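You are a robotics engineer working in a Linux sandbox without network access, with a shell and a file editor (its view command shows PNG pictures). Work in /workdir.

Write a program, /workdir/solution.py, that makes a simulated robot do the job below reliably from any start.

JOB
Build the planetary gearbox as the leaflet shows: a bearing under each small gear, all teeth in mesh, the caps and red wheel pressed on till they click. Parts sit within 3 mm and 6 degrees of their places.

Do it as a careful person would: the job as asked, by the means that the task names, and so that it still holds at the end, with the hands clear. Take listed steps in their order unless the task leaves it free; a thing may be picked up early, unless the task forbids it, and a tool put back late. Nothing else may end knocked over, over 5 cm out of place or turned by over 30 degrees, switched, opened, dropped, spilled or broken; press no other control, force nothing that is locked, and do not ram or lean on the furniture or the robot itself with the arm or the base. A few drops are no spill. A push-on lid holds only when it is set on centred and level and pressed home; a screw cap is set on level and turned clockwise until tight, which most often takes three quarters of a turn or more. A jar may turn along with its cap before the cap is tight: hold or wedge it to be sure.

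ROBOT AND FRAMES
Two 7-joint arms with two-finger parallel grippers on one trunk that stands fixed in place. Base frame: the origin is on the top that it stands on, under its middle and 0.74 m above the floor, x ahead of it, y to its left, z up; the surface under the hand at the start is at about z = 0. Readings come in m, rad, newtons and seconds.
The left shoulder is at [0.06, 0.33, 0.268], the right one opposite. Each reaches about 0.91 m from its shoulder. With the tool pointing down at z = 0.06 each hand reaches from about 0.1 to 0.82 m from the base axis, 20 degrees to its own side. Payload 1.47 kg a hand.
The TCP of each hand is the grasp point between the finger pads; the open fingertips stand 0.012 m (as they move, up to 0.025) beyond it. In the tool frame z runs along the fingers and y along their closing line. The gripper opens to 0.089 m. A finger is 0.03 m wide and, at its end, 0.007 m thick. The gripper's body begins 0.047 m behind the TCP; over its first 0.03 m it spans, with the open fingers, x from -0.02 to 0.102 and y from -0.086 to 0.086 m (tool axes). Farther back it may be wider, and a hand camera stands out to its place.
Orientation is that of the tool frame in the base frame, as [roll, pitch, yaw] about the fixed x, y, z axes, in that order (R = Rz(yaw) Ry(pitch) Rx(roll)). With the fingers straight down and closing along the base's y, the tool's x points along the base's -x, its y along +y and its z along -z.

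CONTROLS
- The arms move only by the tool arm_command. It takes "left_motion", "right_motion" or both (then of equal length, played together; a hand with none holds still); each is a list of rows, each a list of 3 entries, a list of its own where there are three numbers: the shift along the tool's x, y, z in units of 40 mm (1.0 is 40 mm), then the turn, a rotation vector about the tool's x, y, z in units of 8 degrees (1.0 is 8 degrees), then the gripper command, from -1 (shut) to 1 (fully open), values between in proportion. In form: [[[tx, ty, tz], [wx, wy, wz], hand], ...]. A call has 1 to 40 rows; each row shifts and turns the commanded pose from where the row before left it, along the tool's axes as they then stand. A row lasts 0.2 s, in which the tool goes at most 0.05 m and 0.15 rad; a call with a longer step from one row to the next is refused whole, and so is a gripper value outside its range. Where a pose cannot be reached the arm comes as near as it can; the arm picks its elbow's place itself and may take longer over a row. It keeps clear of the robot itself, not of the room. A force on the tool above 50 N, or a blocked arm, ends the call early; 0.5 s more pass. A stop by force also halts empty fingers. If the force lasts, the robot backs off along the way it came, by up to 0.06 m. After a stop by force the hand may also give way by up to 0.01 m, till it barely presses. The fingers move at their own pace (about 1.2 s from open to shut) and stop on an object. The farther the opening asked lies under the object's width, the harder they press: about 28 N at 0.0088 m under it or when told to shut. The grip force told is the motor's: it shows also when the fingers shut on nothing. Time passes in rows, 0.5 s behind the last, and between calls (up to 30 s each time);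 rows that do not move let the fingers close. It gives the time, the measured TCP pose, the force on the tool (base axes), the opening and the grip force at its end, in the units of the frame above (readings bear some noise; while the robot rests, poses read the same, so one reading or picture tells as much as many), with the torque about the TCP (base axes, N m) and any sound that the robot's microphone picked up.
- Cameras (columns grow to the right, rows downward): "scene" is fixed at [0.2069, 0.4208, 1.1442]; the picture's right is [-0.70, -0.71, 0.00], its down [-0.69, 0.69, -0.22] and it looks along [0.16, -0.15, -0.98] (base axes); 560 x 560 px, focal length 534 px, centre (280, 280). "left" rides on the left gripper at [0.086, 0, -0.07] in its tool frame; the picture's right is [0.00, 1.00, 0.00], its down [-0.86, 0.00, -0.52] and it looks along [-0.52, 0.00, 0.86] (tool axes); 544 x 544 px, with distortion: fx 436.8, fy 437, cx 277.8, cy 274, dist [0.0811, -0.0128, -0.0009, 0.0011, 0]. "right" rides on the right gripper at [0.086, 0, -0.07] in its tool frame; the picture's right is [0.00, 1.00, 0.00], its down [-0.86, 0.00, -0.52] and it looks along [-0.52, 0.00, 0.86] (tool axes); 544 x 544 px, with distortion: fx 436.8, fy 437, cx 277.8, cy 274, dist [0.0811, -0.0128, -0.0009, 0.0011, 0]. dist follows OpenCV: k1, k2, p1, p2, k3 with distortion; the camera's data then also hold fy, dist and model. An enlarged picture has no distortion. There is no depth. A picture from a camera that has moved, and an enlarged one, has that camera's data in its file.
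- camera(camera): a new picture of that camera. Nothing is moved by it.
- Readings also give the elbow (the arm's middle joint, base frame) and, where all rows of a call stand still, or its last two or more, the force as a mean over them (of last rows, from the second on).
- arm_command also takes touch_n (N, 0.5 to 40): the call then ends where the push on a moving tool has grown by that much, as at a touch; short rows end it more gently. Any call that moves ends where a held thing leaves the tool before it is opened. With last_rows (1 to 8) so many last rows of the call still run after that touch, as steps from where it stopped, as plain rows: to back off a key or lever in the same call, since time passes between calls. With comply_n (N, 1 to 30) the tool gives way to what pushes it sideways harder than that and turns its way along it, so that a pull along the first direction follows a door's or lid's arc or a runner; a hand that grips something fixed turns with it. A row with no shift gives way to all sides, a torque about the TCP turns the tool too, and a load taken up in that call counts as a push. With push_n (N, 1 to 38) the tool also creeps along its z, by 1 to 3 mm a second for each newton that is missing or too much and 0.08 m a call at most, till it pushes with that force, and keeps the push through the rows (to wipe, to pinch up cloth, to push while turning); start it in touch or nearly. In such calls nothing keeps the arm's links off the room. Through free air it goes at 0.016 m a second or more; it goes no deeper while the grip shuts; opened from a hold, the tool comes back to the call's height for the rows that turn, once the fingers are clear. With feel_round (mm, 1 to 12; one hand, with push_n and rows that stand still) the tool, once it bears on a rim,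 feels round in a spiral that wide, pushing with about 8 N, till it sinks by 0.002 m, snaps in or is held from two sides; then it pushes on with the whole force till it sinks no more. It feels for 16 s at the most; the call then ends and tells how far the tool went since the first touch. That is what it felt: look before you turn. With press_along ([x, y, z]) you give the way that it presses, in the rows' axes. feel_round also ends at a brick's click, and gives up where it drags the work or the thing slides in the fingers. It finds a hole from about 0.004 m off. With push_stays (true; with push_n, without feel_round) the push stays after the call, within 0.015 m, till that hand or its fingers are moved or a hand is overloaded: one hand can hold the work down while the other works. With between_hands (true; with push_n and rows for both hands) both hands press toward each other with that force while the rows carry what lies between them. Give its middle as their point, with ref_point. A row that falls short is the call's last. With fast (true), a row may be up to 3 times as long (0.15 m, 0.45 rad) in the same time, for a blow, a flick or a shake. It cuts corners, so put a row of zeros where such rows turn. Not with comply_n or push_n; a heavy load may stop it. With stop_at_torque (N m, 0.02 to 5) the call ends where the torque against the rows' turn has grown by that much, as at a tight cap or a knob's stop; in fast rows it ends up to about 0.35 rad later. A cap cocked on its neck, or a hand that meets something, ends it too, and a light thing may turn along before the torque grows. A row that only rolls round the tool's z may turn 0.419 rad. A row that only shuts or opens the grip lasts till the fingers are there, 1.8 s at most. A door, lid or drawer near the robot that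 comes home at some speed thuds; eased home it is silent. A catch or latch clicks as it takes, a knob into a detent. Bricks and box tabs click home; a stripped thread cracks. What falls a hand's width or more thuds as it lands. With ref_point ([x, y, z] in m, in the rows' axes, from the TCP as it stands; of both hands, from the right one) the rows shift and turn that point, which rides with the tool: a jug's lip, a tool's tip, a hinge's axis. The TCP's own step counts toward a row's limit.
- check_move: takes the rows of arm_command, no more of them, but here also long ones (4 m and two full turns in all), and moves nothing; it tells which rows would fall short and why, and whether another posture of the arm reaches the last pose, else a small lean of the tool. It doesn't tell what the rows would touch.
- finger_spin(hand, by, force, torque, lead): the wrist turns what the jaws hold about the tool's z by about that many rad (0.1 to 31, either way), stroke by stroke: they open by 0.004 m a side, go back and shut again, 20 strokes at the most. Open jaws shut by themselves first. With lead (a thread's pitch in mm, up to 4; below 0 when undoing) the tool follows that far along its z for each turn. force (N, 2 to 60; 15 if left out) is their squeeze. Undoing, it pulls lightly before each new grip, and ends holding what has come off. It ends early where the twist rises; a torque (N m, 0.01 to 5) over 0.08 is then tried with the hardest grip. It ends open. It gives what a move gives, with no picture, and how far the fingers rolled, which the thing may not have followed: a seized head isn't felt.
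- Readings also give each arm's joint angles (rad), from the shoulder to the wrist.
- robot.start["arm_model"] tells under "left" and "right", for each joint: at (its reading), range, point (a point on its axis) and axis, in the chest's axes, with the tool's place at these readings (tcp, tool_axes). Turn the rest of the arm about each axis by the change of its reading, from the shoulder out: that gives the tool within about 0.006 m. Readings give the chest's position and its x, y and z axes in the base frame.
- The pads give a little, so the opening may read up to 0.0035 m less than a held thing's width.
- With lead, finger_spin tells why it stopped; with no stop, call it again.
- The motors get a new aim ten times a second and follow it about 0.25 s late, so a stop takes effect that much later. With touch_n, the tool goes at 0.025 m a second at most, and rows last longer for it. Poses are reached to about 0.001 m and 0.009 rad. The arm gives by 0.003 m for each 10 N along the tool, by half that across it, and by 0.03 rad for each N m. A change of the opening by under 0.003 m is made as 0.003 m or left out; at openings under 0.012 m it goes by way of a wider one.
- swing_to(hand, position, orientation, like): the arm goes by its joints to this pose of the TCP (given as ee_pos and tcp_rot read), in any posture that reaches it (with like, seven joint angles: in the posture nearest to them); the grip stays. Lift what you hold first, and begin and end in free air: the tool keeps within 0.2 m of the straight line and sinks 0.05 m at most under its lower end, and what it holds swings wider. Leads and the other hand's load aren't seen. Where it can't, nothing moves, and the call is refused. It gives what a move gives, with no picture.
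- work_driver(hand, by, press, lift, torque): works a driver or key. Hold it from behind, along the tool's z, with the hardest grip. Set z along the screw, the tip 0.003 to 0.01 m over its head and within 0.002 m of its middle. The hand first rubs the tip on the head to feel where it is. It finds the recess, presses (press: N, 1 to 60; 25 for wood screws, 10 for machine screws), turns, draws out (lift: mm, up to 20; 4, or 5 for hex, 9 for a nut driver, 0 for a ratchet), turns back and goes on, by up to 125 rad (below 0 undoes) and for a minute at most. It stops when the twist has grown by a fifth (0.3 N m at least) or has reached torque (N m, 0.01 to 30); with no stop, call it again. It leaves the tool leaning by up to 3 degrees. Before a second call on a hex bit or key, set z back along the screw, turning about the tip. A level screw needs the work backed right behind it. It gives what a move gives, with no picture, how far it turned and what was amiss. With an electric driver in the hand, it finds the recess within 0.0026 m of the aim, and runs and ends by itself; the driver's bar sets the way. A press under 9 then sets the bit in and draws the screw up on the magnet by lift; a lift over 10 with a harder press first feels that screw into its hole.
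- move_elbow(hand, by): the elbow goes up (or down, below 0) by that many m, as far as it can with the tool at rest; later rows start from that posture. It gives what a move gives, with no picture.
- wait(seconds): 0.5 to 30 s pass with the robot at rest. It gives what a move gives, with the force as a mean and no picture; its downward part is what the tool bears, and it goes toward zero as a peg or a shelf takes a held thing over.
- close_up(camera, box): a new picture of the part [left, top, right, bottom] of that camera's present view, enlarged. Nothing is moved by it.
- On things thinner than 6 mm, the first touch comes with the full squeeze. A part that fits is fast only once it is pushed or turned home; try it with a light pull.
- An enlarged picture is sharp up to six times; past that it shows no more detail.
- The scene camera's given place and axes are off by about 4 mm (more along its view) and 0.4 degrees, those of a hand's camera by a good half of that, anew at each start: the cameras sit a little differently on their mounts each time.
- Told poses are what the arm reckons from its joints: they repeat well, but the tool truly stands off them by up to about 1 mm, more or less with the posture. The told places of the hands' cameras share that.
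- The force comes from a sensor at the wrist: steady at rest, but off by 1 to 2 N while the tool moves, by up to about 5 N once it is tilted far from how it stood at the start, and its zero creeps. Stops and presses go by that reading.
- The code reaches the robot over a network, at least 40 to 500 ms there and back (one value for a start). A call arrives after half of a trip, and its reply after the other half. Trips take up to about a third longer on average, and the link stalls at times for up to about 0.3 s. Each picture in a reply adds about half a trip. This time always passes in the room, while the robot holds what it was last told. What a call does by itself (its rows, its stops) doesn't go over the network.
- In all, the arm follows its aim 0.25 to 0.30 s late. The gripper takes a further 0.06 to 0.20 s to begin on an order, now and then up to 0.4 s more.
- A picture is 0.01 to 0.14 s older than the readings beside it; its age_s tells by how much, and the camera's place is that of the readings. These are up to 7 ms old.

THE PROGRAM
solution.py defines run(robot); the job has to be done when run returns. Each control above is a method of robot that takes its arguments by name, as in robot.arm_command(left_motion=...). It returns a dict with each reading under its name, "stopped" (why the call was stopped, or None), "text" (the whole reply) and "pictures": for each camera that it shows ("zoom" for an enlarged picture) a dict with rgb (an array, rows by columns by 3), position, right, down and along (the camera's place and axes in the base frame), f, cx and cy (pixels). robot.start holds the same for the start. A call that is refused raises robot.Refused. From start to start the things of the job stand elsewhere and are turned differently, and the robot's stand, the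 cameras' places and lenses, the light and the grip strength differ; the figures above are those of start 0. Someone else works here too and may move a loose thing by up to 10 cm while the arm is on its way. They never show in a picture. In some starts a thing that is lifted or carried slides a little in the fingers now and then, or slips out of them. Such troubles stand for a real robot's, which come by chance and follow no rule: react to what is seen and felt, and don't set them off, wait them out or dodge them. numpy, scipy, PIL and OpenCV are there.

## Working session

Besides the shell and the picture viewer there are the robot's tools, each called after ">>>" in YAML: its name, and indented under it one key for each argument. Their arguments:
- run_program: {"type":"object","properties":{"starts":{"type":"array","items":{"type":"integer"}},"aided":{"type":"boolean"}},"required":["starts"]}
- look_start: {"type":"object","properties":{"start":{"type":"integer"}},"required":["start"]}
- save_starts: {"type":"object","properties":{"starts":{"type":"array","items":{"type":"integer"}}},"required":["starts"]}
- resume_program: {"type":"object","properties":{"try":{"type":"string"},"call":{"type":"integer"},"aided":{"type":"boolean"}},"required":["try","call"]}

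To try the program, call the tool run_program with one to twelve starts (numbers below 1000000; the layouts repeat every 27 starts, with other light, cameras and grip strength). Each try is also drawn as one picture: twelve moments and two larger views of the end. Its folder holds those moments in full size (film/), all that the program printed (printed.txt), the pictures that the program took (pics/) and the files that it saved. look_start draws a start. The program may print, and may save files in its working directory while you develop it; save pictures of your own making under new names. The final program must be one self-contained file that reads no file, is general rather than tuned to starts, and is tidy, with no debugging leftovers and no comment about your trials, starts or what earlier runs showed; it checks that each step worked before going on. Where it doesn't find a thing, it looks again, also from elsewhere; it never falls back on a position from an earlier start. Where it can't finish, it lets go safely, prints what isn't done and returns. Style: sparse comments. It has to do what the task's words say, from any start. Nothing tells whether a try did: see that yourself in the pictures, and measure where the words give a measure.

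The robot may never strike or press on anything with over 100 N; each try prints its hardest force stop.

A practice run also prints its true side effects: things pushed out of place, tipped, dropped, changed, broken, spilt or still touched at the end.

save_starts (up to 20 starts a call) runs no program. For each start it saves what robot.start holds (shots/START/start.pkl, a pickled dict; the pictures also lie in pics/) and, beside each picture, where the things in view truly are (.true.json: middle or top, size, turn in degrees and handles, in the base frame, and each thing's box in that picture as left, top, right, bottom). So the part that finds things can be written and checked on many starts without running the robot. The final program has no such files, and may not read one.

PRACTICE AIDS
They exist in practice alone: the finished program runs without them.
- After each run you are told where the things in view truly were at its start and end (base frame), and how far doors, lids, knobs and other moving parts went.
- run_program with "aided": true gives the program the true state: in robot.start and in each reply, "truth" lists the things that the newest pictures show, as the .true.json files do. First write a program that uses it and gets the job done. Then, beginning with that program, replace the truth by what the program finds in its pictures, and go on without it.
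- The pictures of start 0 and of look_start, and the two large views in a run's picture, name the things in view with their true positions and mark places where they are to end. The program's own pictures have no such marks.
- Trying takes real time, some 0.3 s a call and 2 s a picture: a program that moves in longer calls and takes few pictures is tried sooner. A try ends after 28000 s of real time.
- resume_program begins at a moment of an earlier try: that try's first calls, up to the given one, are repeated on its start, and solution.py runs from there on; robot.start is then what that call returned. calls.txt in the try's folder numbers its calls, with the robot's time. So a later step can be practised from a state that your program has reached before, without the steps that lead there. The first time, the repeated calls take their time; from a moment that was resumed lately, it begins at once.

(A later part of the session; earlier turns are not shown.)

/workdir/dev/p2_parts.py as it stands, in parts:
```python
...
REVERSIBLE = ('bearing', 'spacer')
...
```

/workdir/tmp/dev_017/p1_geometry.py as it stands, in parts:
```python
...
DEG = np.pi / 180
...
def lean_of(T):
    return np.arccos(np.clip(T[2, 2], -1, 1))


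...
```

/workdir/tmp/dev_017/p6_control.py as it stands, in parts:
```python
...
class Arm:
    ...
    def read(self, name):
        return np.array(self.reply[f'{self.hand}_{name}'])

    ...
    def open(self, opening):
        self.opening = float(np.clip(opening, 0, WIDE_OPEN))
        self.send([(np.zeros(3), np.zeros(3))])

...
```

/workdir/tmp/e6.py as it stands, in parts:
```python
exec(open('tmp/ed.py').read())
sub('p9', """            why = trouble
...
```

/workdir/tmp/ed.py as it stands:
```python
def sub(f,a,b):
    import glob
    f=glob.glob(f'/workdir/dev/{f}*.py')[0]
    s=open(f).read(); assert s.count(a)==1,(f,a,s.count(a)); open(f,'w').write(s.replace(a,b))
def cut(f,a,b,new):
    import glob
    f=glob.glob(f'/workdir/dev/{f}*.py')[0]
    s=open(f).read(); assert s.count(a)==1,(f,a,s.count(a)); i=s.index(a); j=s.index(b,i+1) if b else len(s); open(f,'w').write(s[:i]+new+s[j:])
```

>>> run_program:
  starts: [136,140,158,134,131,155]
  aided: true

```text
start 136: the program ran to its end; ended at 1724 s after 779 calls; force stops 0; side effects: none; picture: runs/020_start136/film.png
truly, at the start (base frame, m): gearbox base middle [0.258, 0.246, 0.03], turned -83.0 degrees; ball bearing middle [0.467, 0.418, 0.016], turned -101.0 degrees; ball bearing middle [0.459, 0.378, 0.016], turned -101.0 degrees; ball bearing middle [0.452, 0.339, 0.016], turned -101.0 degrees; ball bearing middle [0.444, 0.3, 0.016], turned -101.0 degrees; sun gear middle [0.359, 0.39, 0.025], turned 102.0 degrees; planet gear middle [0.396, 0.578, 0.013], turned 18.0 degrees; planet gear middle [0.157, 0.563, 0.013], turned -92.0 degrees; planet gear middle [0.105, 0.649, 0.013], turned -141.0 degrees; ring gear middle [0.2, 0.435, 0.008], turned -108.0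 degrees; spacer middle [0.376, 0.193, 0.015], turned 125.0 degrees; spacer middle [0.094, -0.01, 0.015], turned 64.0 degrees; spacer middle [0.398, 0.064, 0.015], turned 74.0 degrees; spacer middle [0.366, 0.115, 0.015], turned 13.0 degrees; cover frame middle [0.224, 0.052, 0.014], turned -79.0 degrees; locking cap middle [0.358, -0.089, 0.008], turned -65.0 degrees
truly, at the end (base frame, m): gearbox base middle [0.258, 0.246, 0.03], turned -83.0 degrees; ball bearing middle [0.467, 0.418, 0.016], turned -101.0 degrees; ball bearing middle [0.459, 0.378, 0.016], turned -101.0 degrees; ball bearing middle [0.362, -0.012, 0.004], turned 162.0 degrees; ball bearing middle [0.444, 0.3, 0.016], turned -101.0 degrees; sun gear middle [0.184, 0.645, 0.014], turned 105.0 degrees; planet gear middle [0.273, 0.545, 0.013], turned -56.0 degrees; planet gear middle [0.395, 0.55, 0.013], turned 179.0 degrees; planet gear middle [0.105, 0.649, 0.013], turned -141.0 degrees; ring gear middle [0.2, 0.435, 0.008], turned -108.0 degrees; spacer middle [0.434, 0.488, 0.007], turned -116.0 degrees; spacer middle [0.398, 0.064, 0.015], turned 74.0 degrees; spacer middle [0.366, 0.115, 0.015], turned 13.0 degrees; cover frame middle [0.224, 0.052, 0.014], turned -79.0 degrees; locking cap middle [0.358, -0.089, 0.008], turned -65.0 degrees; locking cap middle [0.433, 0.171, 0.008], turned 33.0 degrees
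BUG TROUBLE can't multiply sequence by non-int of type 'numpy.bool'
sun:None wheel:2 spacer:None cap:2 bearing:0 planet:2 cap:1 planet:1

start 140: the program ran to its end; ended at 990 s after 518 calls; force stops 0; side effects: none; picture: runs/020_start140/film.png
truly, at the start (base frame, m): gearbox base middle [0.159, 0.106, 0.03], turned -98.0 degrees; ball bearing middle [0.38, 0.263, 0.016], turned -76.0 degrees; ball bearing middle [0.39, 0.224, 0.016], turned -76.0 degrees; ball bearing middle [0.4, 0.186, 0.016], turned -76.0 degrees; ball bearing middle [0.41, 0.147, 0.016], turned -76.0 degrees; planet gear middle [0.394, 0.524, 0.013], turned -148.0 degrees; planet gear middle [0.225, 0.427, 0.013], turned -8.0 degrees; planet gear middle [0.371, 0.361, 0.013], turned -56.0 degrees; ring gear middle [0.249, 0.286, 0.008], turned -168.0 degrees; spacer middle [0.36, -0.318, 0.015], turned 72.0 degrees; spacer middle [0.338, -0.237, 0.015], turned 102.0 degrees; spacer middle [0.373, -0.401, 0.015], turned 17.0 degrees; spacer middle [0.496, -0.262, 0.015], turned 61.0 degrees; cover frame middle [0.146, -0.129, 0.009], turned 77.0 degrees; locking cap middle [0.178, -0.303, 0.008], turned -74.0 degrees; locking cap middle [0.497, -0.191, 0.008], turned 97.0 degrees
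truly, at the end (base frame, m): gearbox base middle [0.159, 0.106, 0.03], turned -98.0 degrees; ball bearing middle [0.38, 0.263, 0.016], turned -76.0 degrees; ball bearing middle [0.39, 0.224, 0.016], turned -76.0 degrees; ball bearing middle [0.44, 0.325, 0.004], turned 137.0 degrees; ball bearing middle [0.41, 0.147, 0.016], turned -76.0 degrees; sun gear middle [0.309, 0.431, 0.025], turned -17.0 degrees; planet gear middle [0.394, 0.524, 0.013], turned -148.0 degrees; planet gear middle [0.475, 0.388, 0.013], turned -116.0 degrees; planet gear middle [0.411, -0.161, 0.013], turned 24.0 degrees; ring gear middle [0.249, 0.286, 0.008], turned -168.0 degrees; spacer middle [0.36, -0.318, 0.015], turned 72.0 degrees; spacer middle [0.444, -0.31, 0.007], turned 131.0 degrees; spacer middle [0.373, -0.401, 0.015], turned 17.0 degrees; spacer middle [0.496, -0.262, 0.015], turned 61.0 degrees; cover frame middle [0.146, -0.129, 0.009], turned 77.0 degrees; locking cap middle [0.178, -0.303, 0.008], turned -74.0 degrees
BUG TROUBLE can't multiply sequence by non-int of type 'numpy.bool'
bearing:0 cap:3 wheel:4 planet:0 sun:2 planet:1 cap:0 spacer:None

start 158: the program ran to its end; ended at 1013 s after 503 calls; force stops 0; side effects: none; picture: runs/020_start158/film.png
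truly, at the start (base frame, m): gearbox base middle [0.382, 0.099, 0.03], turned 11.0 degrees; ball bearing middle [0.522, -0.151, 0.016], turned 141.0 degrees; ball bearing middle [0.491, -0.126, 0.016], turned 141.0 degrees; ball bearing middle [0.459, -0.101, 0.016], turned 141.0 degrees; ball bearing middle [0.428, -0.076, 0.016], turned 141.0 degrees; sun gear middle [0.598, -0.097, 0.025], turned -152.0 degrees; planet gear middle [0.596, 0.284, 0.013], turned -36.0 degrees; planet gear middle [0.739, 0.095, 0.013], turned -124.0 degrees; planet gear middle [0.707, -0.074, 0.013], turned -80.0 degrees; ring gear middle [0.561, 0.065, 0.008], turned 99.0 degrees; spacer middle [0.067, -0.137, 0.015], turned 11.0 degrees; spacer middle [0.064, 0.228, 0.015], turned -49.0 degrees; spacer middle [0.054, -0.206, 0.015], turned 103.0 degrees; spacer middle [-0.038, 0.092, 0.015], turned 38.0 degrees; cover frame middle [0.197, 0.013, 0.014], turned -177.0 degrees; locking cap middle [0.186, -0.097, 0.008], turned -149.0 degrees
truly, at the end (base frame, m): gearbox base middle [0.382, 0.099, 0.03], turned 11.0 degrees; ball bearing middle [0.522, -0.152, 0.016], turned 141.0 degrees; ball bearing middle [0.491, -0.126, 0.016], turned 141.0 degrees; ball bearing middle [0.459, -0.101, 0.016], turned 141.0 degrees; ball bearing middle [0.294, 0.27, 0.004], turned 90.0 degrees; sun gear middle [0.604, 0.213, 0.025], turned -76.0 degrees; planet gear middle [0.498, 0.258, 0.013], turned -101.0 degrees; planet gear middle [0.739, 0.095, 0.013], turned -124.0 degrees; planet gear middle [0.591, 0.311, 0.013], turned -136.0 degrees; ring gear middle [0.559, 0.065, 0.008], turned 97.0 degrees; spacer middle [0.658, -0.038, 0.007], turned 93.0 degrees; spacer middle [0.064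, 0.228, 0.015], turned -49.0 degrees; spacer middle [0.054, -0.206, 0.015], turned 103.0 degrees; spacer middle [-0.038, 0.092, 0.015], turned 38.0 degrees; cover frame middle [0.197, 0.013, 0.014], turned -177.0 degrees; locking cap middle [0.392, 0.285, 0.008], turned 86.0 degrees
BUG TROUBLE can't multiply sequence by non-int of type 'numpy.bool'
cap:1 planet:0 cap:1 wheel:3 sun:5 spacer:None planet:0 bearing:0

start 134: the program ran to its end; ended at 913 s after 444 calls; force stops 0; side effects: none; picture: runs/020_start134/film.png
truly, at the start (base frame, m): gearbox base middle [0.304, 0.203, 0.03], turned -128.0 degrees; ball bearing middle [0.576, 0.323, 0.016], turned -126.0 degrees; ball bearing middle [0.552, 0.291, 0.016], turned -126.0 degrees; ball bearing middle [0.529, 0.258, 0.016], turned -126.0 degrees; ball bearing middle [0.506, 0.226, 0.016], turned -126.0 degrees; sun gear middle [0.504, 0.616, 0.025], turned -155.0 degrees; planet gear middle [0.276, 0.486, 0.013], turned 95.0 degrees; planet gear middle [0.643, 0.28, 0.013], turned -127.0 degrees; planet gear middle [0.65, 0.379, 0.013], turned -158.0 degrees; ring gear middle [0.393, 0.357, 0.008], turned -130.0 degrees; spacer middle [0.112, 0.211, 0.015], turned -124.0 degrees; spacer middle [0.255, -0.072, 0.015], turned -76.0 degrees; spacer middle [0.394, 0.126, 0.015], turned -115.0 degrees; cover frame middle [0.17, 0.057, 0.014], turned -135.0 degrees; locking cap middle [0.182, 0.301, 0.008], turned -103.0 degrees; locking cap middle [0.167, -0.097, 0.008], turned 158.0 degrees
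truly, at the end (base frame, m): gearbox base middle [0.304, 0.203, 0.03], turned -128.0 degrees; ball bearing middle [0.502, 0.437, 0.004], turned -101.0 degrees; ball bearing middle [0.552, 0.291, 0.016], turned -126.0 degrees; ball bearing middle [0.529, 0.258, 0.016], turned -126.0 degrees; ball bearing middle [0.506, 0.226, 0.016], turned -126.0 degrees; sun gear middle [0.52, 0.507, 0.025], turned -160.0 degrees; planet gear middle [0.276, 0.486, 0.013], turned 95.0 degrees; planet gear middle [0.273, 0.392, 0.013], turned 146.0 degrees; planet gear middle [0.585, 0.404, 0.013], turned -145.0 degrees; ring gear middle [0.393, 0.357, 0.008], turned -130.0 degrees; spacer middle [0.112, 0.211, 0.015], turned -124.0 degrees; spacer middle [0.255, -0.072, 0.015], turned -76.0 degrees; spacer middle [0.647, 0.524, 0.007], turned -65.0 degrees; cover frame middle [0.17, 0.057, 0.014], turned -135.0 degrees; locking cap middle [0.364, 0.5, 0.008], turned -25.0 degrees; locking cap middle [0.312, -0.218, 0.008], turned 130.0 degrees
BUG TROUBLE can't multiply sequence by non-int of type 'numpy.bool'
bearing:0 spacer:None cap:1 wheel:0 planet:0 sun:1 cap:0 planet:0

start 131: the program ran to its end; ended at 1250 s after 597 calls; force stops 0; side effects: none; picture: runs/020_start131/film.png
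truly, at the start (base frame, m): gearbox base middle [0.382, 0.099, 0.03], turned 11.0 degrees; ball bearing middle [0.522, -0.151, 0.016], turned 141.0 degrees; ball bearing middle [0.491, -0.126, 0.016], turned 141.0 degrees; ball bearing middle [0.459, -0.101, 0.016], turned 141.0 degrees; ball bearing middle [0.428, -0.076, 0.016], turned 141.0 degrees; sun gear middle [0.598, -0.097, 0.025], turned -152.0 degrees; planet gear middle [0.596, 0.284, 0.013], turned -36.0 degrees; planet gear middle [0.739, 0.095, 0.013], turned -124.0 degrees; planet gear middle [0.707, -0.074, 0.013], turned -80.0 degrees; ring gear middle [0.561, 0.065, 0.008], turned 99.0 degrees; spacer middle [0.067, -0.137, 0.015], turned 11.0 degrees; spacer middle [0.064, 0.228, 0.015], turned -49.0 degrees; spacer middle [0.054, -0.206, 0.015], turned 103.0 degrees; spacer middle [-0.038, 0.092, 0.015], turned 38.0 degrees; cover frame middle [0.197, 0.013, 0.014], turned -177.0 degrees; locking cap middle [0.186, -0.097, 0.008], turned -149.0 degrees
truly, at the end (base frame, m): gearbox base middle [0.382, 0.099, 0.03], turned 11.0 degrees; ball bearing middle [0.522, -0.152, 0.016], turned 141.0 degrees; ball bearing middle [0.491, -0.126, 0.016], turned 141.0 degrees; ball bearing middle [0.46, -0.101, 0.016], turned 139.0 degrees; planet gear middle [0.531, 0.214, 0.013], turned -150.0 degrees; planet gear middle [0.633, 0.183, 0.013], turned -132.0 degrees; planet gear middle [0.707, -0.074, 0.013], turned -80.0 degrees; ring gear middle [0.56, 0.064, 0.008], turned 99.0 degrees; spacer middle [0.378, 0.37, 0.007], turned 116.0 degrees; spacer middle [0.064, 0.228, 0.015], turned -49.0 degrees; spacer middle [0.054, -0.206, 0.015], turned 103.0 degrees; spacer middle [-0.038, 0.092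, 0.015], turned 38.0 degrees; cover frame middle [0.197, 0.013, 0.014], turned -177.0 degrees; locking cap middle [0.186, -0.097, 0.008], turned -149.0 degrees; locking cap middle [0.358, -0.122, 0.008], turned -80.0 degrees; locking cap middle [0.553, 0.149, 0.009], turned 140.0 degrees
BUG TROUBLE can't multiply sequence by non-int of type 'numpy.bool'
planet:0 bearing:1 sun:1 cap:2 spacer:None cap:5 wheel:2 planet:1

start 155: the program ran to its end; ended at 1394 s after 649 calls; force stops 0; side effects: gb bearing3 on the floor; picture: runs/020_start155/film.png
truly, at the start (base frame, m): gearbox base middle [0.379, -0.257, 0.03], turned -46.0 degrees; ball bearing middle [0.329, -0.031, 0.016], turned -51.0 degrees; ball bearing middle [0.355, -0.062, 0.016], turned -51.0 degrees; ball bearing middle [0.38, -0.093, 0.016], turned -51.0 degrees; ball bearing middle [0.405, -0.124, 0.016], turned -51.0 degrees; sun gear middle [0.078, 0.091, 0.025], turned 41.0 degrees; planet gear middle [0.101, -0.201, 0.013], turned -48.0 degrees; planet gear middle [0.193, -0.015, 0.013], turned -104.0 degrees; ring gear middle [0.236, -0.149, 0.008], turned -145.0 degrees; spacer middle [0.781, -0.469, 0.015], turned 168.0 degrees; spacer middle [0.611, -0.478, 0.015], turned -137.0 degrees; spacer middle [0.571, -0.216, 0.015], turned -49.0 degrees; spacer middle [0.514, -0.553, 0.015], turned 119.0 degrees; cover frame middle [0.43, -0.464, 0.011], turned -37.0 degrees; locking cap middle [0.785, -0.367, 0.008], turned -42.0 degrees; locking cap middle [0.589, -0.281, 0.008], turned 69.0 degrees
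truly, at the end (base frame, m): 
BUG TROUBLE can't multiply sequence by non-int of type 'numpy.bool'
cap:None bearing:0 spacer:None planet:1 wheel:2 sun:1 cap:0 planet:3
```

```bash
cd /workdir && grep -A12 -m1 '^BUG' runs/020_start134/log.txt; cat dev/p8_skills.py
```

```text
BUG Traceback (most recent call last):
  File "solution.py", line 2214, in _get
    if fetch(table, step):
       ~~~~~^^^^^^^^^^^^^
  File "solution.py", line 2017, in fetch
    thing, arm, hold, tool, spot = plan(table, [t for t in things if table.on_base(t.middle)] or things, seat_of(table, step))
                                   ~~~~^^^^^^^^^^^^^^^^^^^^^^^^^^^^^^^^^^^^^^^^^^^^^^^^^^^^^^^^^^^^^^^^^^^^^^^^^^^^^^^^^^^^^^^
  File "solution.py", line 2205, in plan
    return _plan(table, [t for t in things if t.tipped] or things, seat)
  File "solution.py", line 1742, in plan
    for (hold, after), arm in itertools.product(holds_for(thing), table.arms):
                                                ~~~~~~~~~^^^^^^^
  File "solution.py", line 1646, in righting_holds


# ---------------------------------------------------------------- measuring

FAIR_FIT, GOOD_FIT, SURE_FIT, PLAIN_FIT = .48, .6, .75, .87
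FIXED = 1e-6


def screens_for(table, arm, view, thing):
    near = [t for t in table.things(thing) if apart(t.middle, thing.middle) < t.shape.radius + thing.shape.radius + .06]
    return arm.screens(view) + [(np.eye(4), table.room.drums)] + [(t.pose, t.shape.drums) for t in near]


def own_turns(kind, half=np.pi, step=.7 * MM):
    """Turns about a thing's axis that are worth trying."""
    return yaws(min(half, KINDS[kind].pitch / 2), step / SHAPES[kind].radius)


def fit_standing(view, thing, screens, reach=5 * MM):
    spread = (reach, reach, .5 * MM, .004, .004, .3 if KINDS[thing.kind].pitch else FIXED)
    return Fit(view, thing.shape, thing.pose, spread, screens).solve((reach, reach, 0), own_turns(thing.kind))


def fit_askew(view, thing, screens, lean):
    """Fits a thing that may lean by so much more or less, and lie a little higher or lower."""
    spin, large = .3 if KINDS[thing.kind].pitch else FIXED, thing.kind in LARGE
    spins = own_turns(thing.kind, .1 if thing.kind == 'cover' else np.pi, 1.5 * MM)
    leans = lambda step: grid(span(lean, step), span(lean, step), [0])
    turns = spins if large else [turn + tilt for turn in spins for tilt in leans(max(.5 * lean, .12))]
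    reach, axes = .012 if large else .003, thing.pose[:3, :3]
    fit = Fit(view, thing.shape, thing.pose, (.005, .005, .005, lean, lean, spin), screens, axes)
    rough, _ = fit.solve((reach, reach, .003), turns, 1.5 * MM)
    fit = Fit(view, thing.shape, rough, (.003, .003, .004, lean, lean, spin), screens, rough[:3, :3])
    return fit.solve((.002, .002, .003), leans(.05) if large else [(0, 0, 0)], MM)


def settle(view, thing):
    """Turns a reversible thing's better end up, and puts one that is nearly on the table onto it."""
    if thing.kind in REVERSIBLE and thing.pose[2, 2] < 0:
        thing.pose = thing.upended
    if thing.bottom < .003 and thing.kind != 'cover':
        thing.pose = shifted(thing.pose, view.drop(view.project(thing.middle), thing.middle[2] - thing.bottom) - thing.middle)


def tell_ends(view, wheel, screens):
    """The wheel's pose the right way round; only the hole tells its foot from its top."""
    foot_seen, top_seen = sorted((wheel.pose, wheel.upended), key=lambda T: apply(inverse(T), view.eye)[2])
    quality, _ = Fit(view, WHEEL_HOLE, foot_seen, [.3 * MM] * 3 + [.003] * 3, screens).refine(np.zeros(6), .3 * MM)
    log('hole', quality)
    return foot_seen if quality > GOOD_FIT else top_seen


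def fit_loose(view, thing, screens):
    """The best fit, starting from each of the poses that the thing may have."""
    fits = []
    for T in (thing.pose, *thing.others):
        guess = Thing(thing.kind, T)
        standing = lean_of(T) < DEG and thing.kind != 'cover'
        if standing:
            T, quality = fit_standing(view, guess, screens)
            fits.append((quality + .04, T))
        if not standing or fits[-1][0] < SURE_FIT:
            T, quality = fit_askew(view, guess, screens, .25 if thing.unsure else .1)
            fits.append((quality + .1 * min(Thing(thing.kind, T).bottom / .003 + 1, 0), T))
        if fits[-1][0] > (PLAIN_FIT if thing.unsure else SURE_FIT) or not thing.unsure and len(fits) > 3:
            break
    quality, T = max(fits, key=lambda fit: fit[0])
    if thing.kind == 'wheel':
        T = tell_ends(view, Thing('wheel', T), screens)
    log('measured', thing.kind, Thing(thing.kind, T).middle / MM, 'axis', yaw_of(T[:, 2:]) / DEG, 'lean', lean_of(T) / DEG, 'n', len(fits), 'q', quality)
    return quality, T


def measure(table, arm, thing):
    """Finds a loose thing's pose in an enlarged picture; False if it is not there."""
    view = arm.zoom(thing.middle, thing.size + (.012 if thing.unsure or thing.kind in LARGE else .005))
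    quality, T = fit_loose(view, thing, screens_for(table, arm, view, thing))
    if quality < (FAIR_FIT if thing.measured and norm((T - thing.pose)[:3, 3]) < .003 else GOOD_FIT):
        return False
    thing.pose, thing.others, thing.measured, thing.unsure = T, (), True, False
    if lean_of(T) > DEG:
        settle(view, thing)
    return True


def examine(table, thing):
    """Looks closely at a thing that may have fallen, from several sides if need be; forgets it if it is none."""
    arms = sorted(table.arms, key=lambda a: abs(apart(a.chain.shoulder, thing.middle) - .42) - .1 * a.calibrated)
    looked = False
    for arm in (arms[0], arms[0], arms[1], arms[0], arms[1]):
        with contextlib.suppress(Trouble):
            table.travel(arm, table.random.permutation(lookouts(table, arm, thing, 2))[0])
            thing.doubt, thing.measured, looked = np.inf, False, True
            table.observe(arm)
            if thing not in table.loose or measure(table, arm, thing):
                return
    if looked:
        table.loose.remove(thing)


def measure_load(arm, view, reach):
    """Fits the held thing anew, as it may have slid or swivelled between the pads; gives how well, or 0."""
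    tool, load = arm.tool_in(view), arm.load
    spin = .05 if KINDS[load.kind].pitch else FIXED
    held = Thing(load.kind, tool @ load.pose)
    axes = held.pose[:3, :3] @ flat(0, 0, 0, yaw_of(inverse(load.pose)))[:3, :3]
    axes = np.c_[np.cross(tool[:3, 1], axes[:, 2]), tool[:3, 1], axes[:, 2]]
    fit = Fit(view, held.shape, held.pose, (reach, .7 * MM, reach, .01, min(20 * reach, .2), spin), arm.screens(view)[:1],
              axes, apply(tool, arm.hold.at))
    step = max(.6 * MM, .1 * reach)
    turns = [turn + (0, swivel, 0) for turn in own_turns(load.kind, .6 * reach / min(load.shape.radius, .04), step)
             for swivel in span(30 * reach, .1)]
    T, quality = fit.solve((reach, .6 * MM, reach), turns, step)
    if quality < (FAIR_FIT if norm((T - tool @ inverse(arm.hold.tool))[:3, 3]) < .002 else GOOD_FIT):
        log('in hand LOST', quality)
        return 0
    load.pose = inverse(tool) @ T
    # Distance is what a picture tells worst, so the height at which it was taken counts more, unless it has slid.
    slid = load.middle - Thing(load.kind, inverse(arm.hold.tool)).middle
    ray, up = unit(load.middle - apply(inverse(tool), view.eye)), load.pose[:3, 2]
    log('in hand', slid / MM, turn_of(load.pose @ arm.hold.tool) / DEG, 'ray', slid @ ray / MM, 'q', quality)
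    if abs(slid @ up) < 1.1 * MM and load.kind not in LARGE:
        load.pose = shifted(load.pose, -.6 * (slid @ up) * (ray @ up) / max((ray @ up) ** 2, .5) * ray)
    return quality


def zoom_on_load(arm, margin):
    held = Thing(arm.load.kind, arm.aim @ arm.load.pose)
    return arm.zoom(held.middle, held.size + margin)


def find_load(arm, view, reach=.005):
    return measure_load(arm, view, reach) > GOOD_FIT + .1 or measure_load(arm, zoom_on_load(arm, .012), .012) > 0


def fit_base(table, arm, view, reach=.005, turn=.03, step=MM):
    """The hubs of the gears on it count as part of the base, since a load may hide most of the rest."""
    base = table.base
    hubs = [SHAPES[t.kind].edges[len(gear_teeth())::3] + np.r_[apply(inverse(base.pose), t.pose[:3, 3]), 0, 0, 0]
            for t in table.built if t.kind in GEARS]
    form = replace(base.shape, edges=np.vstack([base.shape.edges, *hubs]))
    spread = (reach, reach, .3 * MM if arm.calibrated else .003, .001, .001, turn)
    fit = Fit(view, form, level(base.pose), spread, screens_for(table, arm, view, base))
    return fit.solve((reach, reach, 0), yaws(turn, 10 * step), step, 4)


def locate_base(table, arm):
    """Brings the base's pose up to date from where the hand is; gives the picture."""
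    view, last = arm.look(), table.base.pose
    T, quality = fit_base(table, arm, view)
    log('base', (inverse(last) @ T)[:3, 3] / MM, turn_of(inverse(last) @ T) / MM, 'z', T[2, 3] / MM, 'q', quality)
    if quality < (FAIR_FIT if norm((T - last)[:3, 3]) < .003 else GOOD_FIT):
        arm.rise(.14)
        view = arm.look()
        T, quality = seek_base(table, arm, view)
        if quality < GOOD_FIT:
            raise Trouble('the base is not to be seen')
    table.move_base(T)
    if norm((T - last)[:3, 3]) > .01:
        table.loose = [t for t in table.loose if not table.on_base(t.middle)]
        raise Trouble('the base has been moved')
    return view


def seek_base(table, arm, view):
    """Fits the base all round where it stood."""
    last, fits = table.base.pose, []
    for place in grid(span(.1, .05), span(.1, .05), [0]):
        table.move_base(shifted(last, place))
        fits.append(fit_base(table, arm, view, .028, .6, 4 * MM))
    table.move_base(last)
    log('sought', max(fits, key=lambda fit: fit[1])[0][:3, 3] / MM, np.sort([f[1] for f in fits])[-8:])
    return max(fits, key=lambda fit: fit[1])


def read_gears(table, arm, view):
    """Brings the turns of the sun and the planets up to date, as far as their teeth show."""
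    for gear in (t for t in table.built if t.kind in GEARS):
        screens = screens_for(table, arm, view, gear)
        teeth = Shape(gear_teeth(), gear.shape.drums, gear.shape.sides[:0])
        if len(visible_edges(view, teeth, gear.pose, screens)) > 40:
            fit = Fit(view, teeth, gear.pose, (.5 * MM, .5 * MM, .4 * MM, .003, .003, .3), screens)
            T, quality = fit.solve(turns=own_turns(gear.kind))
            if quality > GOOD_FIT:
                gear.pose = gear.pose @ flat(0, 0, 0, yaw_of(inverse(gear.pose) @ T))


def orient_base(table, arm):
    """Finds the bare base's turn, of which only the pins tell the quarter."""
    base, spread = table.base, (.01, .01, .01, .01, .01, .1)
    table.travel(arm, table.random.permutation(lookouts(table, arm, base, 3))[0])
    view = table.observe(arm)
    rough, _ = Fit(view, base.shape, base.pose, spread, arm.screens(view)).solve((.014, .014, .01), yaws(.15, .025), 2 * MM, 6)
    pins = Shape(base.shape.edges[norm(base.shape.edges[:, :2]) < .05], base.shape.drums, base.shape.sides[:4])
    quarters = [rough @ flat(0, 0, 0, i * np.pi / 2) for i in range(4)]
    quality = [Fit(view, pins, T, [MM] * 3 + [.003] * 3, arm.screens(view)).refine(np.zeros(6), .3 * MM)[0] for T in quarters]
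    log('orient', rough[:3, 3] / MM, np.array(quality))
    second, best = np.sort(quality)[-2:]
    if best > .5 and best > second + .1:
        base.pose, base.measured = level(quarters[np.argmax(quality)]), True


def lookouts(table, arm, thing, least):
    """Poses over a thing with the camera on all the sides that the arm allows, at least so many."""
    inward = unit((arm.chain.shoulder - thing.middle) * (1, 1, 0))
    for offset in (0, .04, -.04, .08, -.08, .13, -.13):
        tips = thing.middle * (1, 1, 0) + offset * inward + (.13 + abs(offset)) * UP
        tools = np.array([tool_at(tips, yaw, gap=WIDE_OPEN) for yaw in np.arange(24) * 15 * DEG])
        q, fine = arm.chain.solve(tools)
        fine &= table.gaps(arm, q, arm.body(), [])[0] > .025
        fine &= [arm.lens.inside(arm.sight(tool).project(thing.middle), 90) for tool in tools]
        if fine.sum() >= least:
            return tools[fine][np.argsort(q[fine, 6] * -np.sign(arm.joints[6] + 1e-9))]
    raise Trouble(f'the {arm.hand} hand cannot look down on the {thing.kind}')


def calibrate(table, arm, thing):
    """Looks at one thing from several sides; what does not agree is the error of the camera's mount."""
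    large, tools, seen = thing.kind in LARGE, lookouts(table, arm, thing, 10), []
    for i in np.linspace(0, len(tools) - 1, 5).astype(int):
        if len(seen) < 4 or len(tools) < 20:
            with contextlib.suppress(Trouble):
                table.travel(arm, tools[i])
                view = arm.look() if large else arm.zoom(thing.middle, thing.size + .015)
                spread = (.01, .01, .01, .01, .01, .05 if KINDS[thing.kind].pitch else FIXED)
                fit = Fit(view, thing.shape, thing.pose, spread, screens_for(table, arm, view, thing))
                T, quality = fit.solve((.012, .012, .012), own_turns(thing.kind, .03 if thing.measured else .1, 1.5 * MM), 1.5 * MM, 6)
                log('  calib', T[:3, 3] / MM, quality)
                if quality > GOOD_FIT + .1:
                    seen.append((view.told, inverse(view.frame) @ T))
                    thing.pose, thing.measured = level(T, thing.pose[2, 3]), True

    def misfit(x):
        mount, true = pose(x[:3], x[3:6]), thing.pose @ pose(x[6:9], x[9:])
        errors = [inverse(true) @ told @ mount @ T for told, T in seen]
        return np.r_[np.ravel([(E[:3, 3] / (.2 * MM), turn_of(E) * large / .002) for E in errors]),
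                     x[:3] / (.0025, .0025, .005), x[3:6] / .004, (true[2, 3] - thing.pose[2, 3]) / (.3 * MM), x[9:] / (.004, .004, 1)]

    if len(seen) >= 3:
        x = least_squares(misfit, np.zeros(12), x_scale=MM).x
        log('calibrated', arm.hand, thing.kind, len(seen), x / MM, 'rms', np.sqrt((misfit(x) ** 2).mean()))
        if (misfit(x) ** 2).mean() < 1.5:
            arm.mount, arm.calibrated = pose(x[:3], x[3:6]), True
            thing.pose = thing.pose @ flat(*x[6:8], 0, x[11])


# ---------------------------------------------------------------- ways to hold a thing

HOVER = .12
PICK_SLACK, PLACE_SLACK = .013, .005
SCORES = (1.25, .95, -1)
PITCHES = np.array([0, 15, -15, 30, -30, 38, -38, 45, -45, 55]) * DEG
# How the tool slants as it takes a fallen thing, and how far it can turn from there before it meets the table.
RIGHTINGS = np.array([(0, 58), (15, 70), (30, 86), (38, 94), (30, 66), (45, 79), (55, 89)]) * DEG


@dataclass
class Hold:
    """The tool in the thing's frame, the gripped point in the tool's, the width there, and the turn after which it repeats."""
    tool: np.ndarray
    at: np.ndarray
    width: float
    step: float
    aslant: bool = False

    def tools(self, T):
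        axis = UP if self.aslant else T[:3, 2]
        return np.array([turned(T @ self.tool, a * axis, T[:3, 3]) for a in np.arange(0, 2 * np.pi - 1e-6, self.step)])


def pinch(at, yaw, pitch, width, step=15 * DEG):
    """The fingertips come down to the point; leaning about its closing line, the tool grips with their low corner."""
    inset = min(1.6 * MM / max(abs(np.tan(pitch)), 1e-9), .015)
    tool = tool_at(at + inset * abs(np.sin(pitch)) * UP, yaw, pitch, width) @ pose((np.sign(pitch) * (.015 - inset), 0, 0))
    return Hold(tool, apply(inverse(tool), at + .004 * UP), width, step)


def holds(kind, pitch):
    spec = KINDS[kind]
    if kind == 'ring':
        wall = (.066 - spec.width / 2) * heading(5 * DEG) + spec.tips * UP
        return [pinch(wall, side * 90 * DEG + 5 * DEG, pitch, spec.width, spec.pitch) for side in (-1, 1)]
    if kind in GEARS:
        # On the flats of its hub a gear does not turn as the fingers shut.
        return [pinch(spec.tips * UP, turn * DEG, pitch, spec.width, spec.pitch) for turn in ((7.5, 22.5) if pitch else (7.5,))]
    return [pinch(spec.tips * UP, 0, pitch, spec.width, spec.pitch if kind == 'cover' else 15 * DEG)]


def hold_aslant(thing, T, camera_side, slant, turn):
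    """Takes a fallen thing, which may as well be said to lie at T, with the tool slanting toward its top.

    Gives how sure the hold is, the hold, and the thing's attitude once its top is turned up by turn.
    """
    top, gear, height = yaw_of(T[:, 2:]), thing.kind in GEARS, thing.shape.height
    width = .039 if gear else KINDS[thing.kind].width
    waist = apply(T, (.007 if gear else max(height / 2, height - .007)) * UP)
    after = Thing(thing.kind, turned(thing.pose, turn * heading(top - np.pi / 2)))
    tool = inverse(thing.pose) @ tool_at(waist, top + np.pi * (camera_side < 0), -camera_side * slant, width)
    offsets = grid(span(.012, .001), [0], np.arange(.002, .013, .001))
    corners = offsets[:, None] + [(x, 0, tip_reach(width)) for x in (-.016, .016)]
    taking, setting = (apply(t.pose @ tool, corners)[..., 2].min(1) - t.bottom for t in (thing, after))
    sure = np.minimum(offsets[:, 2], .015 - abs(offsets[:, 0])).clip(0, .007) + .3 * setting.clip(None, 0) - (taking < .002)
    offset = offsets[sure.argmax()]
    step = 30 * DEG if lean_of(T) > 170 * DEG else 2 * np.pi
    return sure.max(), Hold(tool @ pose(offset), tip_reach(width) * UP - offset, width, step, True), after.pose


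def righting_holds(thing):
    """Holds that turn a fallen thing so far that it tips onto its foot; one that is upside down is brought to rest half way."""
    found, topples = [], np.arctan2(thing.shape.radius, thing.shape.height / 2)
    ends = [thing.pose] + [thing.upended] * (thing.kind in REVERSIBLE and lean_of(thing.pose) > 60 * DEG)
    half_way = (max(lean for lean in FALLEN_LEANS[thing.kind] if lean < 180) + 4) * DEG
    for T, camera_side, (slant, most) in itertools.product(ends, (1, -1), RIGHTINGS):
        lean = lean_of(T)
        needed, spare = (lean - half_way, 10 * DEG) if lean > 150 * DEG else (lean, .8 * topples)
        left = max(needed - most, 0)
        if left < spare and slant < lean + 10 * DEG:
            sure, hold, after = hold_aslant(thing, T, camera_side, slant, needed - left)
            found.append((sure - .006 * (left / topples) ** 2, hold, after))
    return [(hold, after) for sure, hold, after in sorted(found, key=lambda f: -f[0]) if sure > -.1]


def shifting_holds(thing):
    """Holds that leave a fallen thing lying as it does."""
    holds = (hold_aslant(thing, thing.pose, side, slant, 0) for slant in PITCHES for side in (1, -1))
    return [(hold, after) for sure, hold, after in holds if sure > 0]


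def hover_over(tool):
    """The tool raised till what it holds is clear of all that stands on the table; one that leans far also draws back."""
    back = -tool[:3, 2] * (1, 1, 0)
    return shifted(tool, max(HOVER - tool[2, 3], .06) * UP + .07 * back * (norm(back) > .4))


def way_up(tool):
    return [tool, raised(tool, .035), hover_over(tool)]


def best_tool(table, arm, hold, T, but, slack, near=None, least=-1):
    """The roomiest way for the arm to apply the hold to a thing at T: a score and the tool's pose, or None."""
    tools = hold.tools(T)
    if near is not None:
        tools = tools[norm(turn_of(tools @ inverse(near))) < np.clip(.6 * hold.step, .4, 1)]
    if not len(tools) or apart(T[:3, 3], arm.chain.shoulder) > 1:
        return None
    q, fine = arm.chain.solve([T for tool in tools for T in way_up(tool)])
    q = q.reshape(-1, 3, 7)
    fine = fine.reshape(-1, 3).all(1) & (np.ptp(q, axis=1).max(1) < 1)
    if not fine.any():
        return None
    q, tools, body = q[fine], tools[fine], gripper_balls(min(hold.width + slack, WIDE_OPEN))
    room, things, _ = (g.reshape(-1, 3).min(1) for g in table.gaps(arm, q.reshape(-1, 7), body, table.things(but)))
    floor = table.gaps(arm, q[:, 0], body[body[:, 2] < -.02], [])[2]
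    score = np.minimum(room / .035, 1) + np.minimum(things / .005, 1) - .03 * abs(q[:, 2, 6])
    if near is not None:
        score -= .3 * norm(turn_of(tools @ inverse(near)))
    # The balls are a little larger than the arm. What was planned gets some grace, so that a finer measurement does not upset it.
    grace = near is not None
    score[(room < -.005 - .003 * grace) | (things < .3 * MM - .5 * MM * grace) | (floor < .008 - .002 * grace)] = -1
    return (score.max(), tools[score.argmax()]) if score.max() > least else None


def free_spots(table, arm, thing, count=25):
    """Bare places in the arm's reach with room for the thing and the fingers, nearest the way to the base first."""
    need = thing.shape.radius + .035
    size = 2 * int(np.ceil(need / .02)) + 1
    bare = cv2.erode(table.bare.reshape(len(CELLS[0]), -1).astype(np.uint8), cv2.getStructuringElement(cv2.MORPH_ELLIPSE, (size, size)))
    spots = table.cells[(bare.ravel() > 0) & (apart(table.cells, arm.chain.shoulder) < .75)]
    for other in table.things(thing):
        spots = spots[apart(spots, other.middle) > need + other.shape.radius + (.03 if other is table.base else 0)]
    spots = spots[np.argsort(apart(spots, table.base.middle) + .5 * apart(spots, thing.middle))]
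    chosen = []
    for spot in spots:
        if len(chosen) < count and all(apart(spot, other) > .045 for other in chosen):
            chosen.append(spot)
    return chosen


def resting_places(table, arm, thing, hold, attitude, least=1.7):
    """Poses with that attitude, or one turned about the vertical, in which the arm can well set the thing down."""
    placed, hold = Thing(thing.kind, attitude), replace(hold, step=30 * DEG if hold.aslant else min(hold.step, 90 * DEG))
    for spot in free_spots(table, arm, thing):
        T = shifted(attitude, spot - np.r_[placed.middle[:2], placed.bottom])
        if found := best_tool(table, arm, hold, T, thing, PICK_SLACK, least=least):
            yield found[1] @ inverse(hold.tool) if hold.aslant else T


def plan(table, things, seat):
    """Which thing an arm takes and how; and where to set it down first, if no hold serves for both ends."""
    kind, standing = things[0].kind, [t for t in things if not t.tipped]
    for least, pitches in itertools.product(SCORES, (PITCHES[:1], PITCHES[:3], PITCHES)) if standing else ():
        finishers = [(arm, hold, found[0] - abs(pitch)) for pitch in pitches for arm in table.arms for hold in holds(kind, pitch)
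                     if (found := best_tool(table, arm, hold, seat, things[0], PLACE_SLACK, least=least))]
        direct = [(score + found[0], thing, arm, hold, found[1]) for thing in standing for arm, hold, score in finishers
                  if (found := best_tool(table, arm, hold, thing.pose, thing, PICK_SLACK, least=least))]
        if direct:
            return *max(direct, key=lambda d: d[0] - .2 * apart(d[2].aim[:3, 3], d[1].middle))[1:], None
        for thing, pitch, arm in itertools.product(standing if finishers else (), PITCHES, table.arms):
            for hold in holds(kind, pitch):
                hold.step = hold.step if kind in LARGE else 5 * DEG
                found = best_tool(table, arm, hold, thing.pose, thing, PICK_SLACK, least=least)
                for T in resting_places(table, arm, thing, hold, level(thing.pose)) if found else ():
                    if any(best_tool(table, a, h, T, thing, PICK_SLACK, least=1.7) for a, h, _ in finishers):
                        return thing, arm, hold, found[1], T
    fallen = [t for t in things if t.tipped and kind not in LARGE]
    for least, holds_for, thing in itertools.product(SCORES, (righting_holds, shifting_holds), fallen):
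        for (hold, after), arm in itertools.product(holds_for(thing), table.arms):
            ends_upright = holds_for is righting_holds and lean_of(thing.pose) < 150 * DEG
            found = best_tool(table, arm, hold, thing.pose, thing, PICK_SLACK, least=least)
            for T in itertools.islice(resting_places(table, arm, thing, hold, after), 6) if found else ():
                if ends_upright or any(best_tool(table, a, h, T, thing, PICK_SLACK, least=1.7)
                                       for h, _ in righting_holds(Thing(kind, T)) for a in table.arms):
                    return thing, arm, hold, found[1], T
    raise Trouble(f'there is no way to bring the {kind} to its place')


# ---------------------------------------------------------------- taking and setting

def pick(table, arm, thing, hold, tool):
    arm.open(hold.width + PICK_SLACK)
    table.travel(arm, hover_over(tool))
    expected = replace(thing)
    table.observe(arm)
    if thing not in table.loose or apart(thing.middle, expected.middle) > .025:
        table.lost_at = expected.middle
        raise Trouble(f'the {thing.kind} is no longer there')
    if not measure(table, arm, thing):
        table.loose.remove(thing)
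        table.dropped, table.lost_at = thing.kind, thing.middle
        raise Trouble(f'what looked like a {thing.kind} is none')
    change = inverse(expected.pose) @ thing.pose
    if thing.kind in REVERSIBLE and change[2, 2] < 0:
        thing.pose = thing.upended
    if hold.aslant:
        thing.pose = thing.pose @ flat(0, 0, 0, -yaw_of(inverse(expected.pose) @ thing.pose))
    if norm((thing.pose - expected.pose)[:3, 2]) > 10 * DEG and (hold.aslant or thing.tipped):
        raise Trouble(f'the {thing.kind} lies otherwise than it seemed')
    if not arm.calibrated and lean_of(thing.pose) < DEG:
        here = arm.aim
        with contextlib.suppress(Trouble):
            calibrate(table, arm, thing)
        table.travel(arm, here)
    found = best_tool(table, arm, hold, thing.pose, thing, PICK_SLACK, arm.aim)
    if not found:
        raise Trouble(f'there is no room to take the {thing.kind}')
    tool = found[1]
    above = raised(tool, 2 * (thing.middle[2] - thing.bottom) + .006)
    arm.follow(line(arm.aim, above, .01)[:-1])
    arm.follow(line(arm.aim, above, .004) + line(above, tool, .003), touch_n=6)
    if (arm.tool - tool)[2, 3] > .003:
        thing.measured = False
        table.barred.append((arm.hand, arm.joints))
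        raise Trouble(f'the fingers met something above the {thing.kind}')
    arm.open(0)
    log('closed', arm.gap / MM, (arm.tool - tool)[:3, 3] / MM, arm.read('wrist_force'))
    if not -.005 < arm.gap - hold.width < .003:
        arm.open(hold.width + PICK_SLACK)
        raise Trouble(f'the {thing.kind} is not between the fingers')
    table.loose.remove(thing)
    tool = shifted(tool, (arm.tool - tool)[:3, 3])
    arm.hold = replace(hold, tool=inverse(thing.pose) @ tool, step=2 * np.pi if hold.aslant else min(hold.step, 90 * DEG))
    arm.load = Thing(thing.kind, inverse(arm.hold.tool))
    lift(arm)
    arm.check_load()


def lift(arm):
    low, clear, high = way_up(arm.aim)
    free = raised(low, .014)
    arm.follow(line(low, free, .004) + line(free, clear, .012) + line(clear, high, .015))


def let_go(arm, slack):
    arm.open(arm.hold.width + slack)
    arm.load = None
    lift(arm)


def carry(table, arm, T, slack):
    found = best_tool(table, arm, arm.hold, T, None, slack)
    if not found:
        raise Trouble(f'there is no room for the {arm.load.kind}')
    table.travel(arm, hover_over(found[1]))
    arm.check_load()


def tool_for(arm, T):
    """The tool's pose that brings the load to T, or to the nearest pose that is as good."""
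    off = yaw_of(inverse(T) @ arm.aim @ arm.load.pose)
    pitch = KINDS[arm.load.kind].pitch if arm.load.kind != 'wheel' else 0
    return T @ flat(0, 0, 0, off - wrap(off, pitch) if pitch else off) @ inverse(arm.load.pose)


def lower(arm, tool, start, force):
    """Goes down till the load touches, slowly from the start height on; gives the height that is left."""
    slow = raised(tool, min(start, (arm.aim - tool)[2, 3]))
    arm.follow(line(arm.aim, slow, .003) + line(slow, raised(tool, -.004), .0012), touch_n=force)
    return (arm.tool - tool)[2, 3]


def set_down(table, arm, T):
    """Sets the load on a bare place: upright, or if it is held aslant, as it is, to tip from there."""
    carry(table, arm, T, PICK_SLACK)
    find_load(arm, table.observe(arm))
    thing = Thing(arm.load.kind, arm.aim @ arm.load.pose, .001, measured=True)
    if not arm.hold.aslant and not thing.tipped:
        thing.pose = turned(thing.pose, np.cross(thing.pose[:3, 2], UP))
    thing.pose = shifted(thing.pose, np.r_[(Thing(thing.kind, T).middle - thing.middle)[:2], -thing.bottom])
    if any(apart(t.middle, thing.middle) < t.shape.radius + thing.shape.radius + .015 for t in table.things()):
        raise Trouble('something lies on the bare place')
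    tool = thing.pose @ inverse(arm.load.pose)
    fingers = carried(tool, gripper_balls(arm.gap))
    tool = raised(tool, max(.001 - (fingers[:, 2] - fingers[:, 3]).min(), 0) * (arm.hold.aslant or thing.tipped))
    arm.slide(raised(tool, .03), .012)
    height = lower(arm, tool, .005, 5)
    log('set down', height / MM, 'drop', (tool @ arm.load.pose - thing.pose)[2, 3] / MM, 'lean', lean_of(thing.pose) / DEG)
    arm.check_load()
    if not -.003 < height < .006:
        table.bare[apart(table.cells, thing.middle) < .03] = False
        raise Trouble(f'the {thing.kind} does not come to rest on the table')
    arm.rise(MM)
    if arm.hold.aslant or thing.tipped:
        table.dropped, thing.unsure, thing.measured = thing.kind, True, False
    let_go(arm, PICK_SLACK)
    table.loose.append(thing)


def put_aside(table, arm):
    held = Thing(arm.load.kind, arm.aim @ arm.load.pose)
    for least in (1.7, *SCORES):
        for T in resting_places(table, arm, held, arm.hold, held.pose if arm.hold.aslant else level(held.pose), least):
            return set_down(table, arm, T)
    raise Trouble(f'there is no place to set the {held.kind} down')
```

```bash
cd /workdir && cat > tmp/e7.py <<'EOF'
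exec(open('tmp/ed.py').read())
sub('p8', "    ends = [thing.pose] + [thing.upended] * (thing.kind in REVERSIBLE and lean_of(thing.pose) > 60 * DEG)\n",
    "    ends = [thing.pose, thing.upended] if thing.kind in REVERSIBLE and lean_of(thing.pose) > 60 * DEG else [thing.pose]\n")
EOF
python tmp/e7.py; grep -n "\] \* (" dev/p*.py; awk '/---- sun 0/{f=1} /---- wheel/{if(f)exit} f' runs/020_start136/log.txt | cut -c1-170 | head -90
```

```text
dev/p3_arms.py:109:        foot = lambda point, i: p[:, i] + a[:, i] * ((point - p[:, i]) * a[:, i]).sum(-1, keepdims=True)
dev/p5_finding.py:135:    levels = [0] + [.012, .026, .04, .055] * (dropped and on_base)
dev/p8_skills.py:331:    back = -tool[:3, 2] * (1, 1, 0)
dev/p9_job.py:127:            table.dropped, table.lost_at, arm.load = arm.load.kind, arm.tool[:3, 3] * (1, 1, 0), None
[38 85s p14] ---- sun 0
[38 85s p14] plan left [359.39,389.47,25.00] False pitch 30.00 lean 0.00
[42 91s p16] measured sun [357.24,390.44,25.15] axis -32.74 lean 0.13 n 1 q 0.95
[45 100s p16] closed 22.70 [-0.49,-0.56,-0.71] [1.00,-0.10,0.00]
[49 109s p16] INJECT sun [225.36,642.85,76.40] 86.00
[52 114s p16] LOST sun [225.70,643.10,106.80]
[53 116s p16] ---- sun 0
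[58 126s p19] measured sun [183.13,644.32,14.57] axis -101.05 lean 112.00 n 1 q 0.92
[58 126s p19] TROUBLE there is no way to bring the sun to its place
[58 126s p19] ---- sun 1
[69 154s p25] measured sun [183.04,644.54,14.38] axis -101.02 lean 112.05 n 1 q 0.93
[69 154s p25] TROUBLE there is no way to bring the sun to its place
[69 154s p25] ---- sun 2
[104 239s p34] measured sun [182.83,644.27,14.35] axis -101.01 lean 111.97 n 1 q 0.90
[104 239s p34] TROUBLE there is no way to bring the sun to its place
[104 239s p34] ---- sun 3
[138 309s p43] measured sun [182.92,644.15,14.51] axis -100.98 lean 111.98 n 2 q 0.83
[138 309s p43] TROUBLE there is no way to bring the sun to its place
[138 309s p43] ---- sun 4
[153 356s p50] measured sun [183.01,644.43,14.32] axis -100.99 lean 111.95 n 1 q 0.90
[153 356s p50] TROUBLE there is no way to bring the sun to its place
[153 356s p50] ---- sun 5
[171 398s p56] measured sun [183.19,644.23,14.52] axis -101.03 lean 112.13 n 1 q 0.87
[171 398s p56] TROUBLE there is no way to bring the sun to its place
[171 398s p56] ---- sun 6
[223 503s p67] measured sun [182.91,644.61,14.31] axis -101.00 lean 111.95 n 3 q 0.91
[223 503s p67] TROUBLE there is no way to bring the sun to its place
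[223 503s p67] ---- sun 7
[249 564s p75] measured sun [182.95,644.31,14.26] axis -101.00 lean 111.98 n 1 q 0.91
[249 564s p75] TROUBLE there is no way to bring the sun to its place
[249 564s p75] ---- sun 8
[260 592s p80] measured sun [182.93,644.53,13.33] axis -100.75 lean 111.18 n 3 q 0.86
[260 592s p80] TROUBLE there is no way to bring the sun to its place
[260 592s p80] ---- sun 9
[267 625s p84] measured sun [182.71,644.25,14.59] axis -100.96 lean 112.03 n 1 q 0.92
[267 625s p84] TROUBLE there is no way to bring the sun to its place
[267 625s p84] ---- sun 10
[331 754s p106] measured sun [183.19,644.35,14.28] axis -101.02 lean 112.05 n 1 q 0.93
[331 754s p106] TROUBLE there is no way to bring the sun to its place
[331 754s p106] ---- sun 11
[353 807s p113] measured sun [182.94,644.20,14.85] axis -100.90 lean 112.39 n 1 q 0.88
[353 807s p113] TROUBLE there is no way to bring the sun to its place
[353 807s p113] RESULT sun None
```

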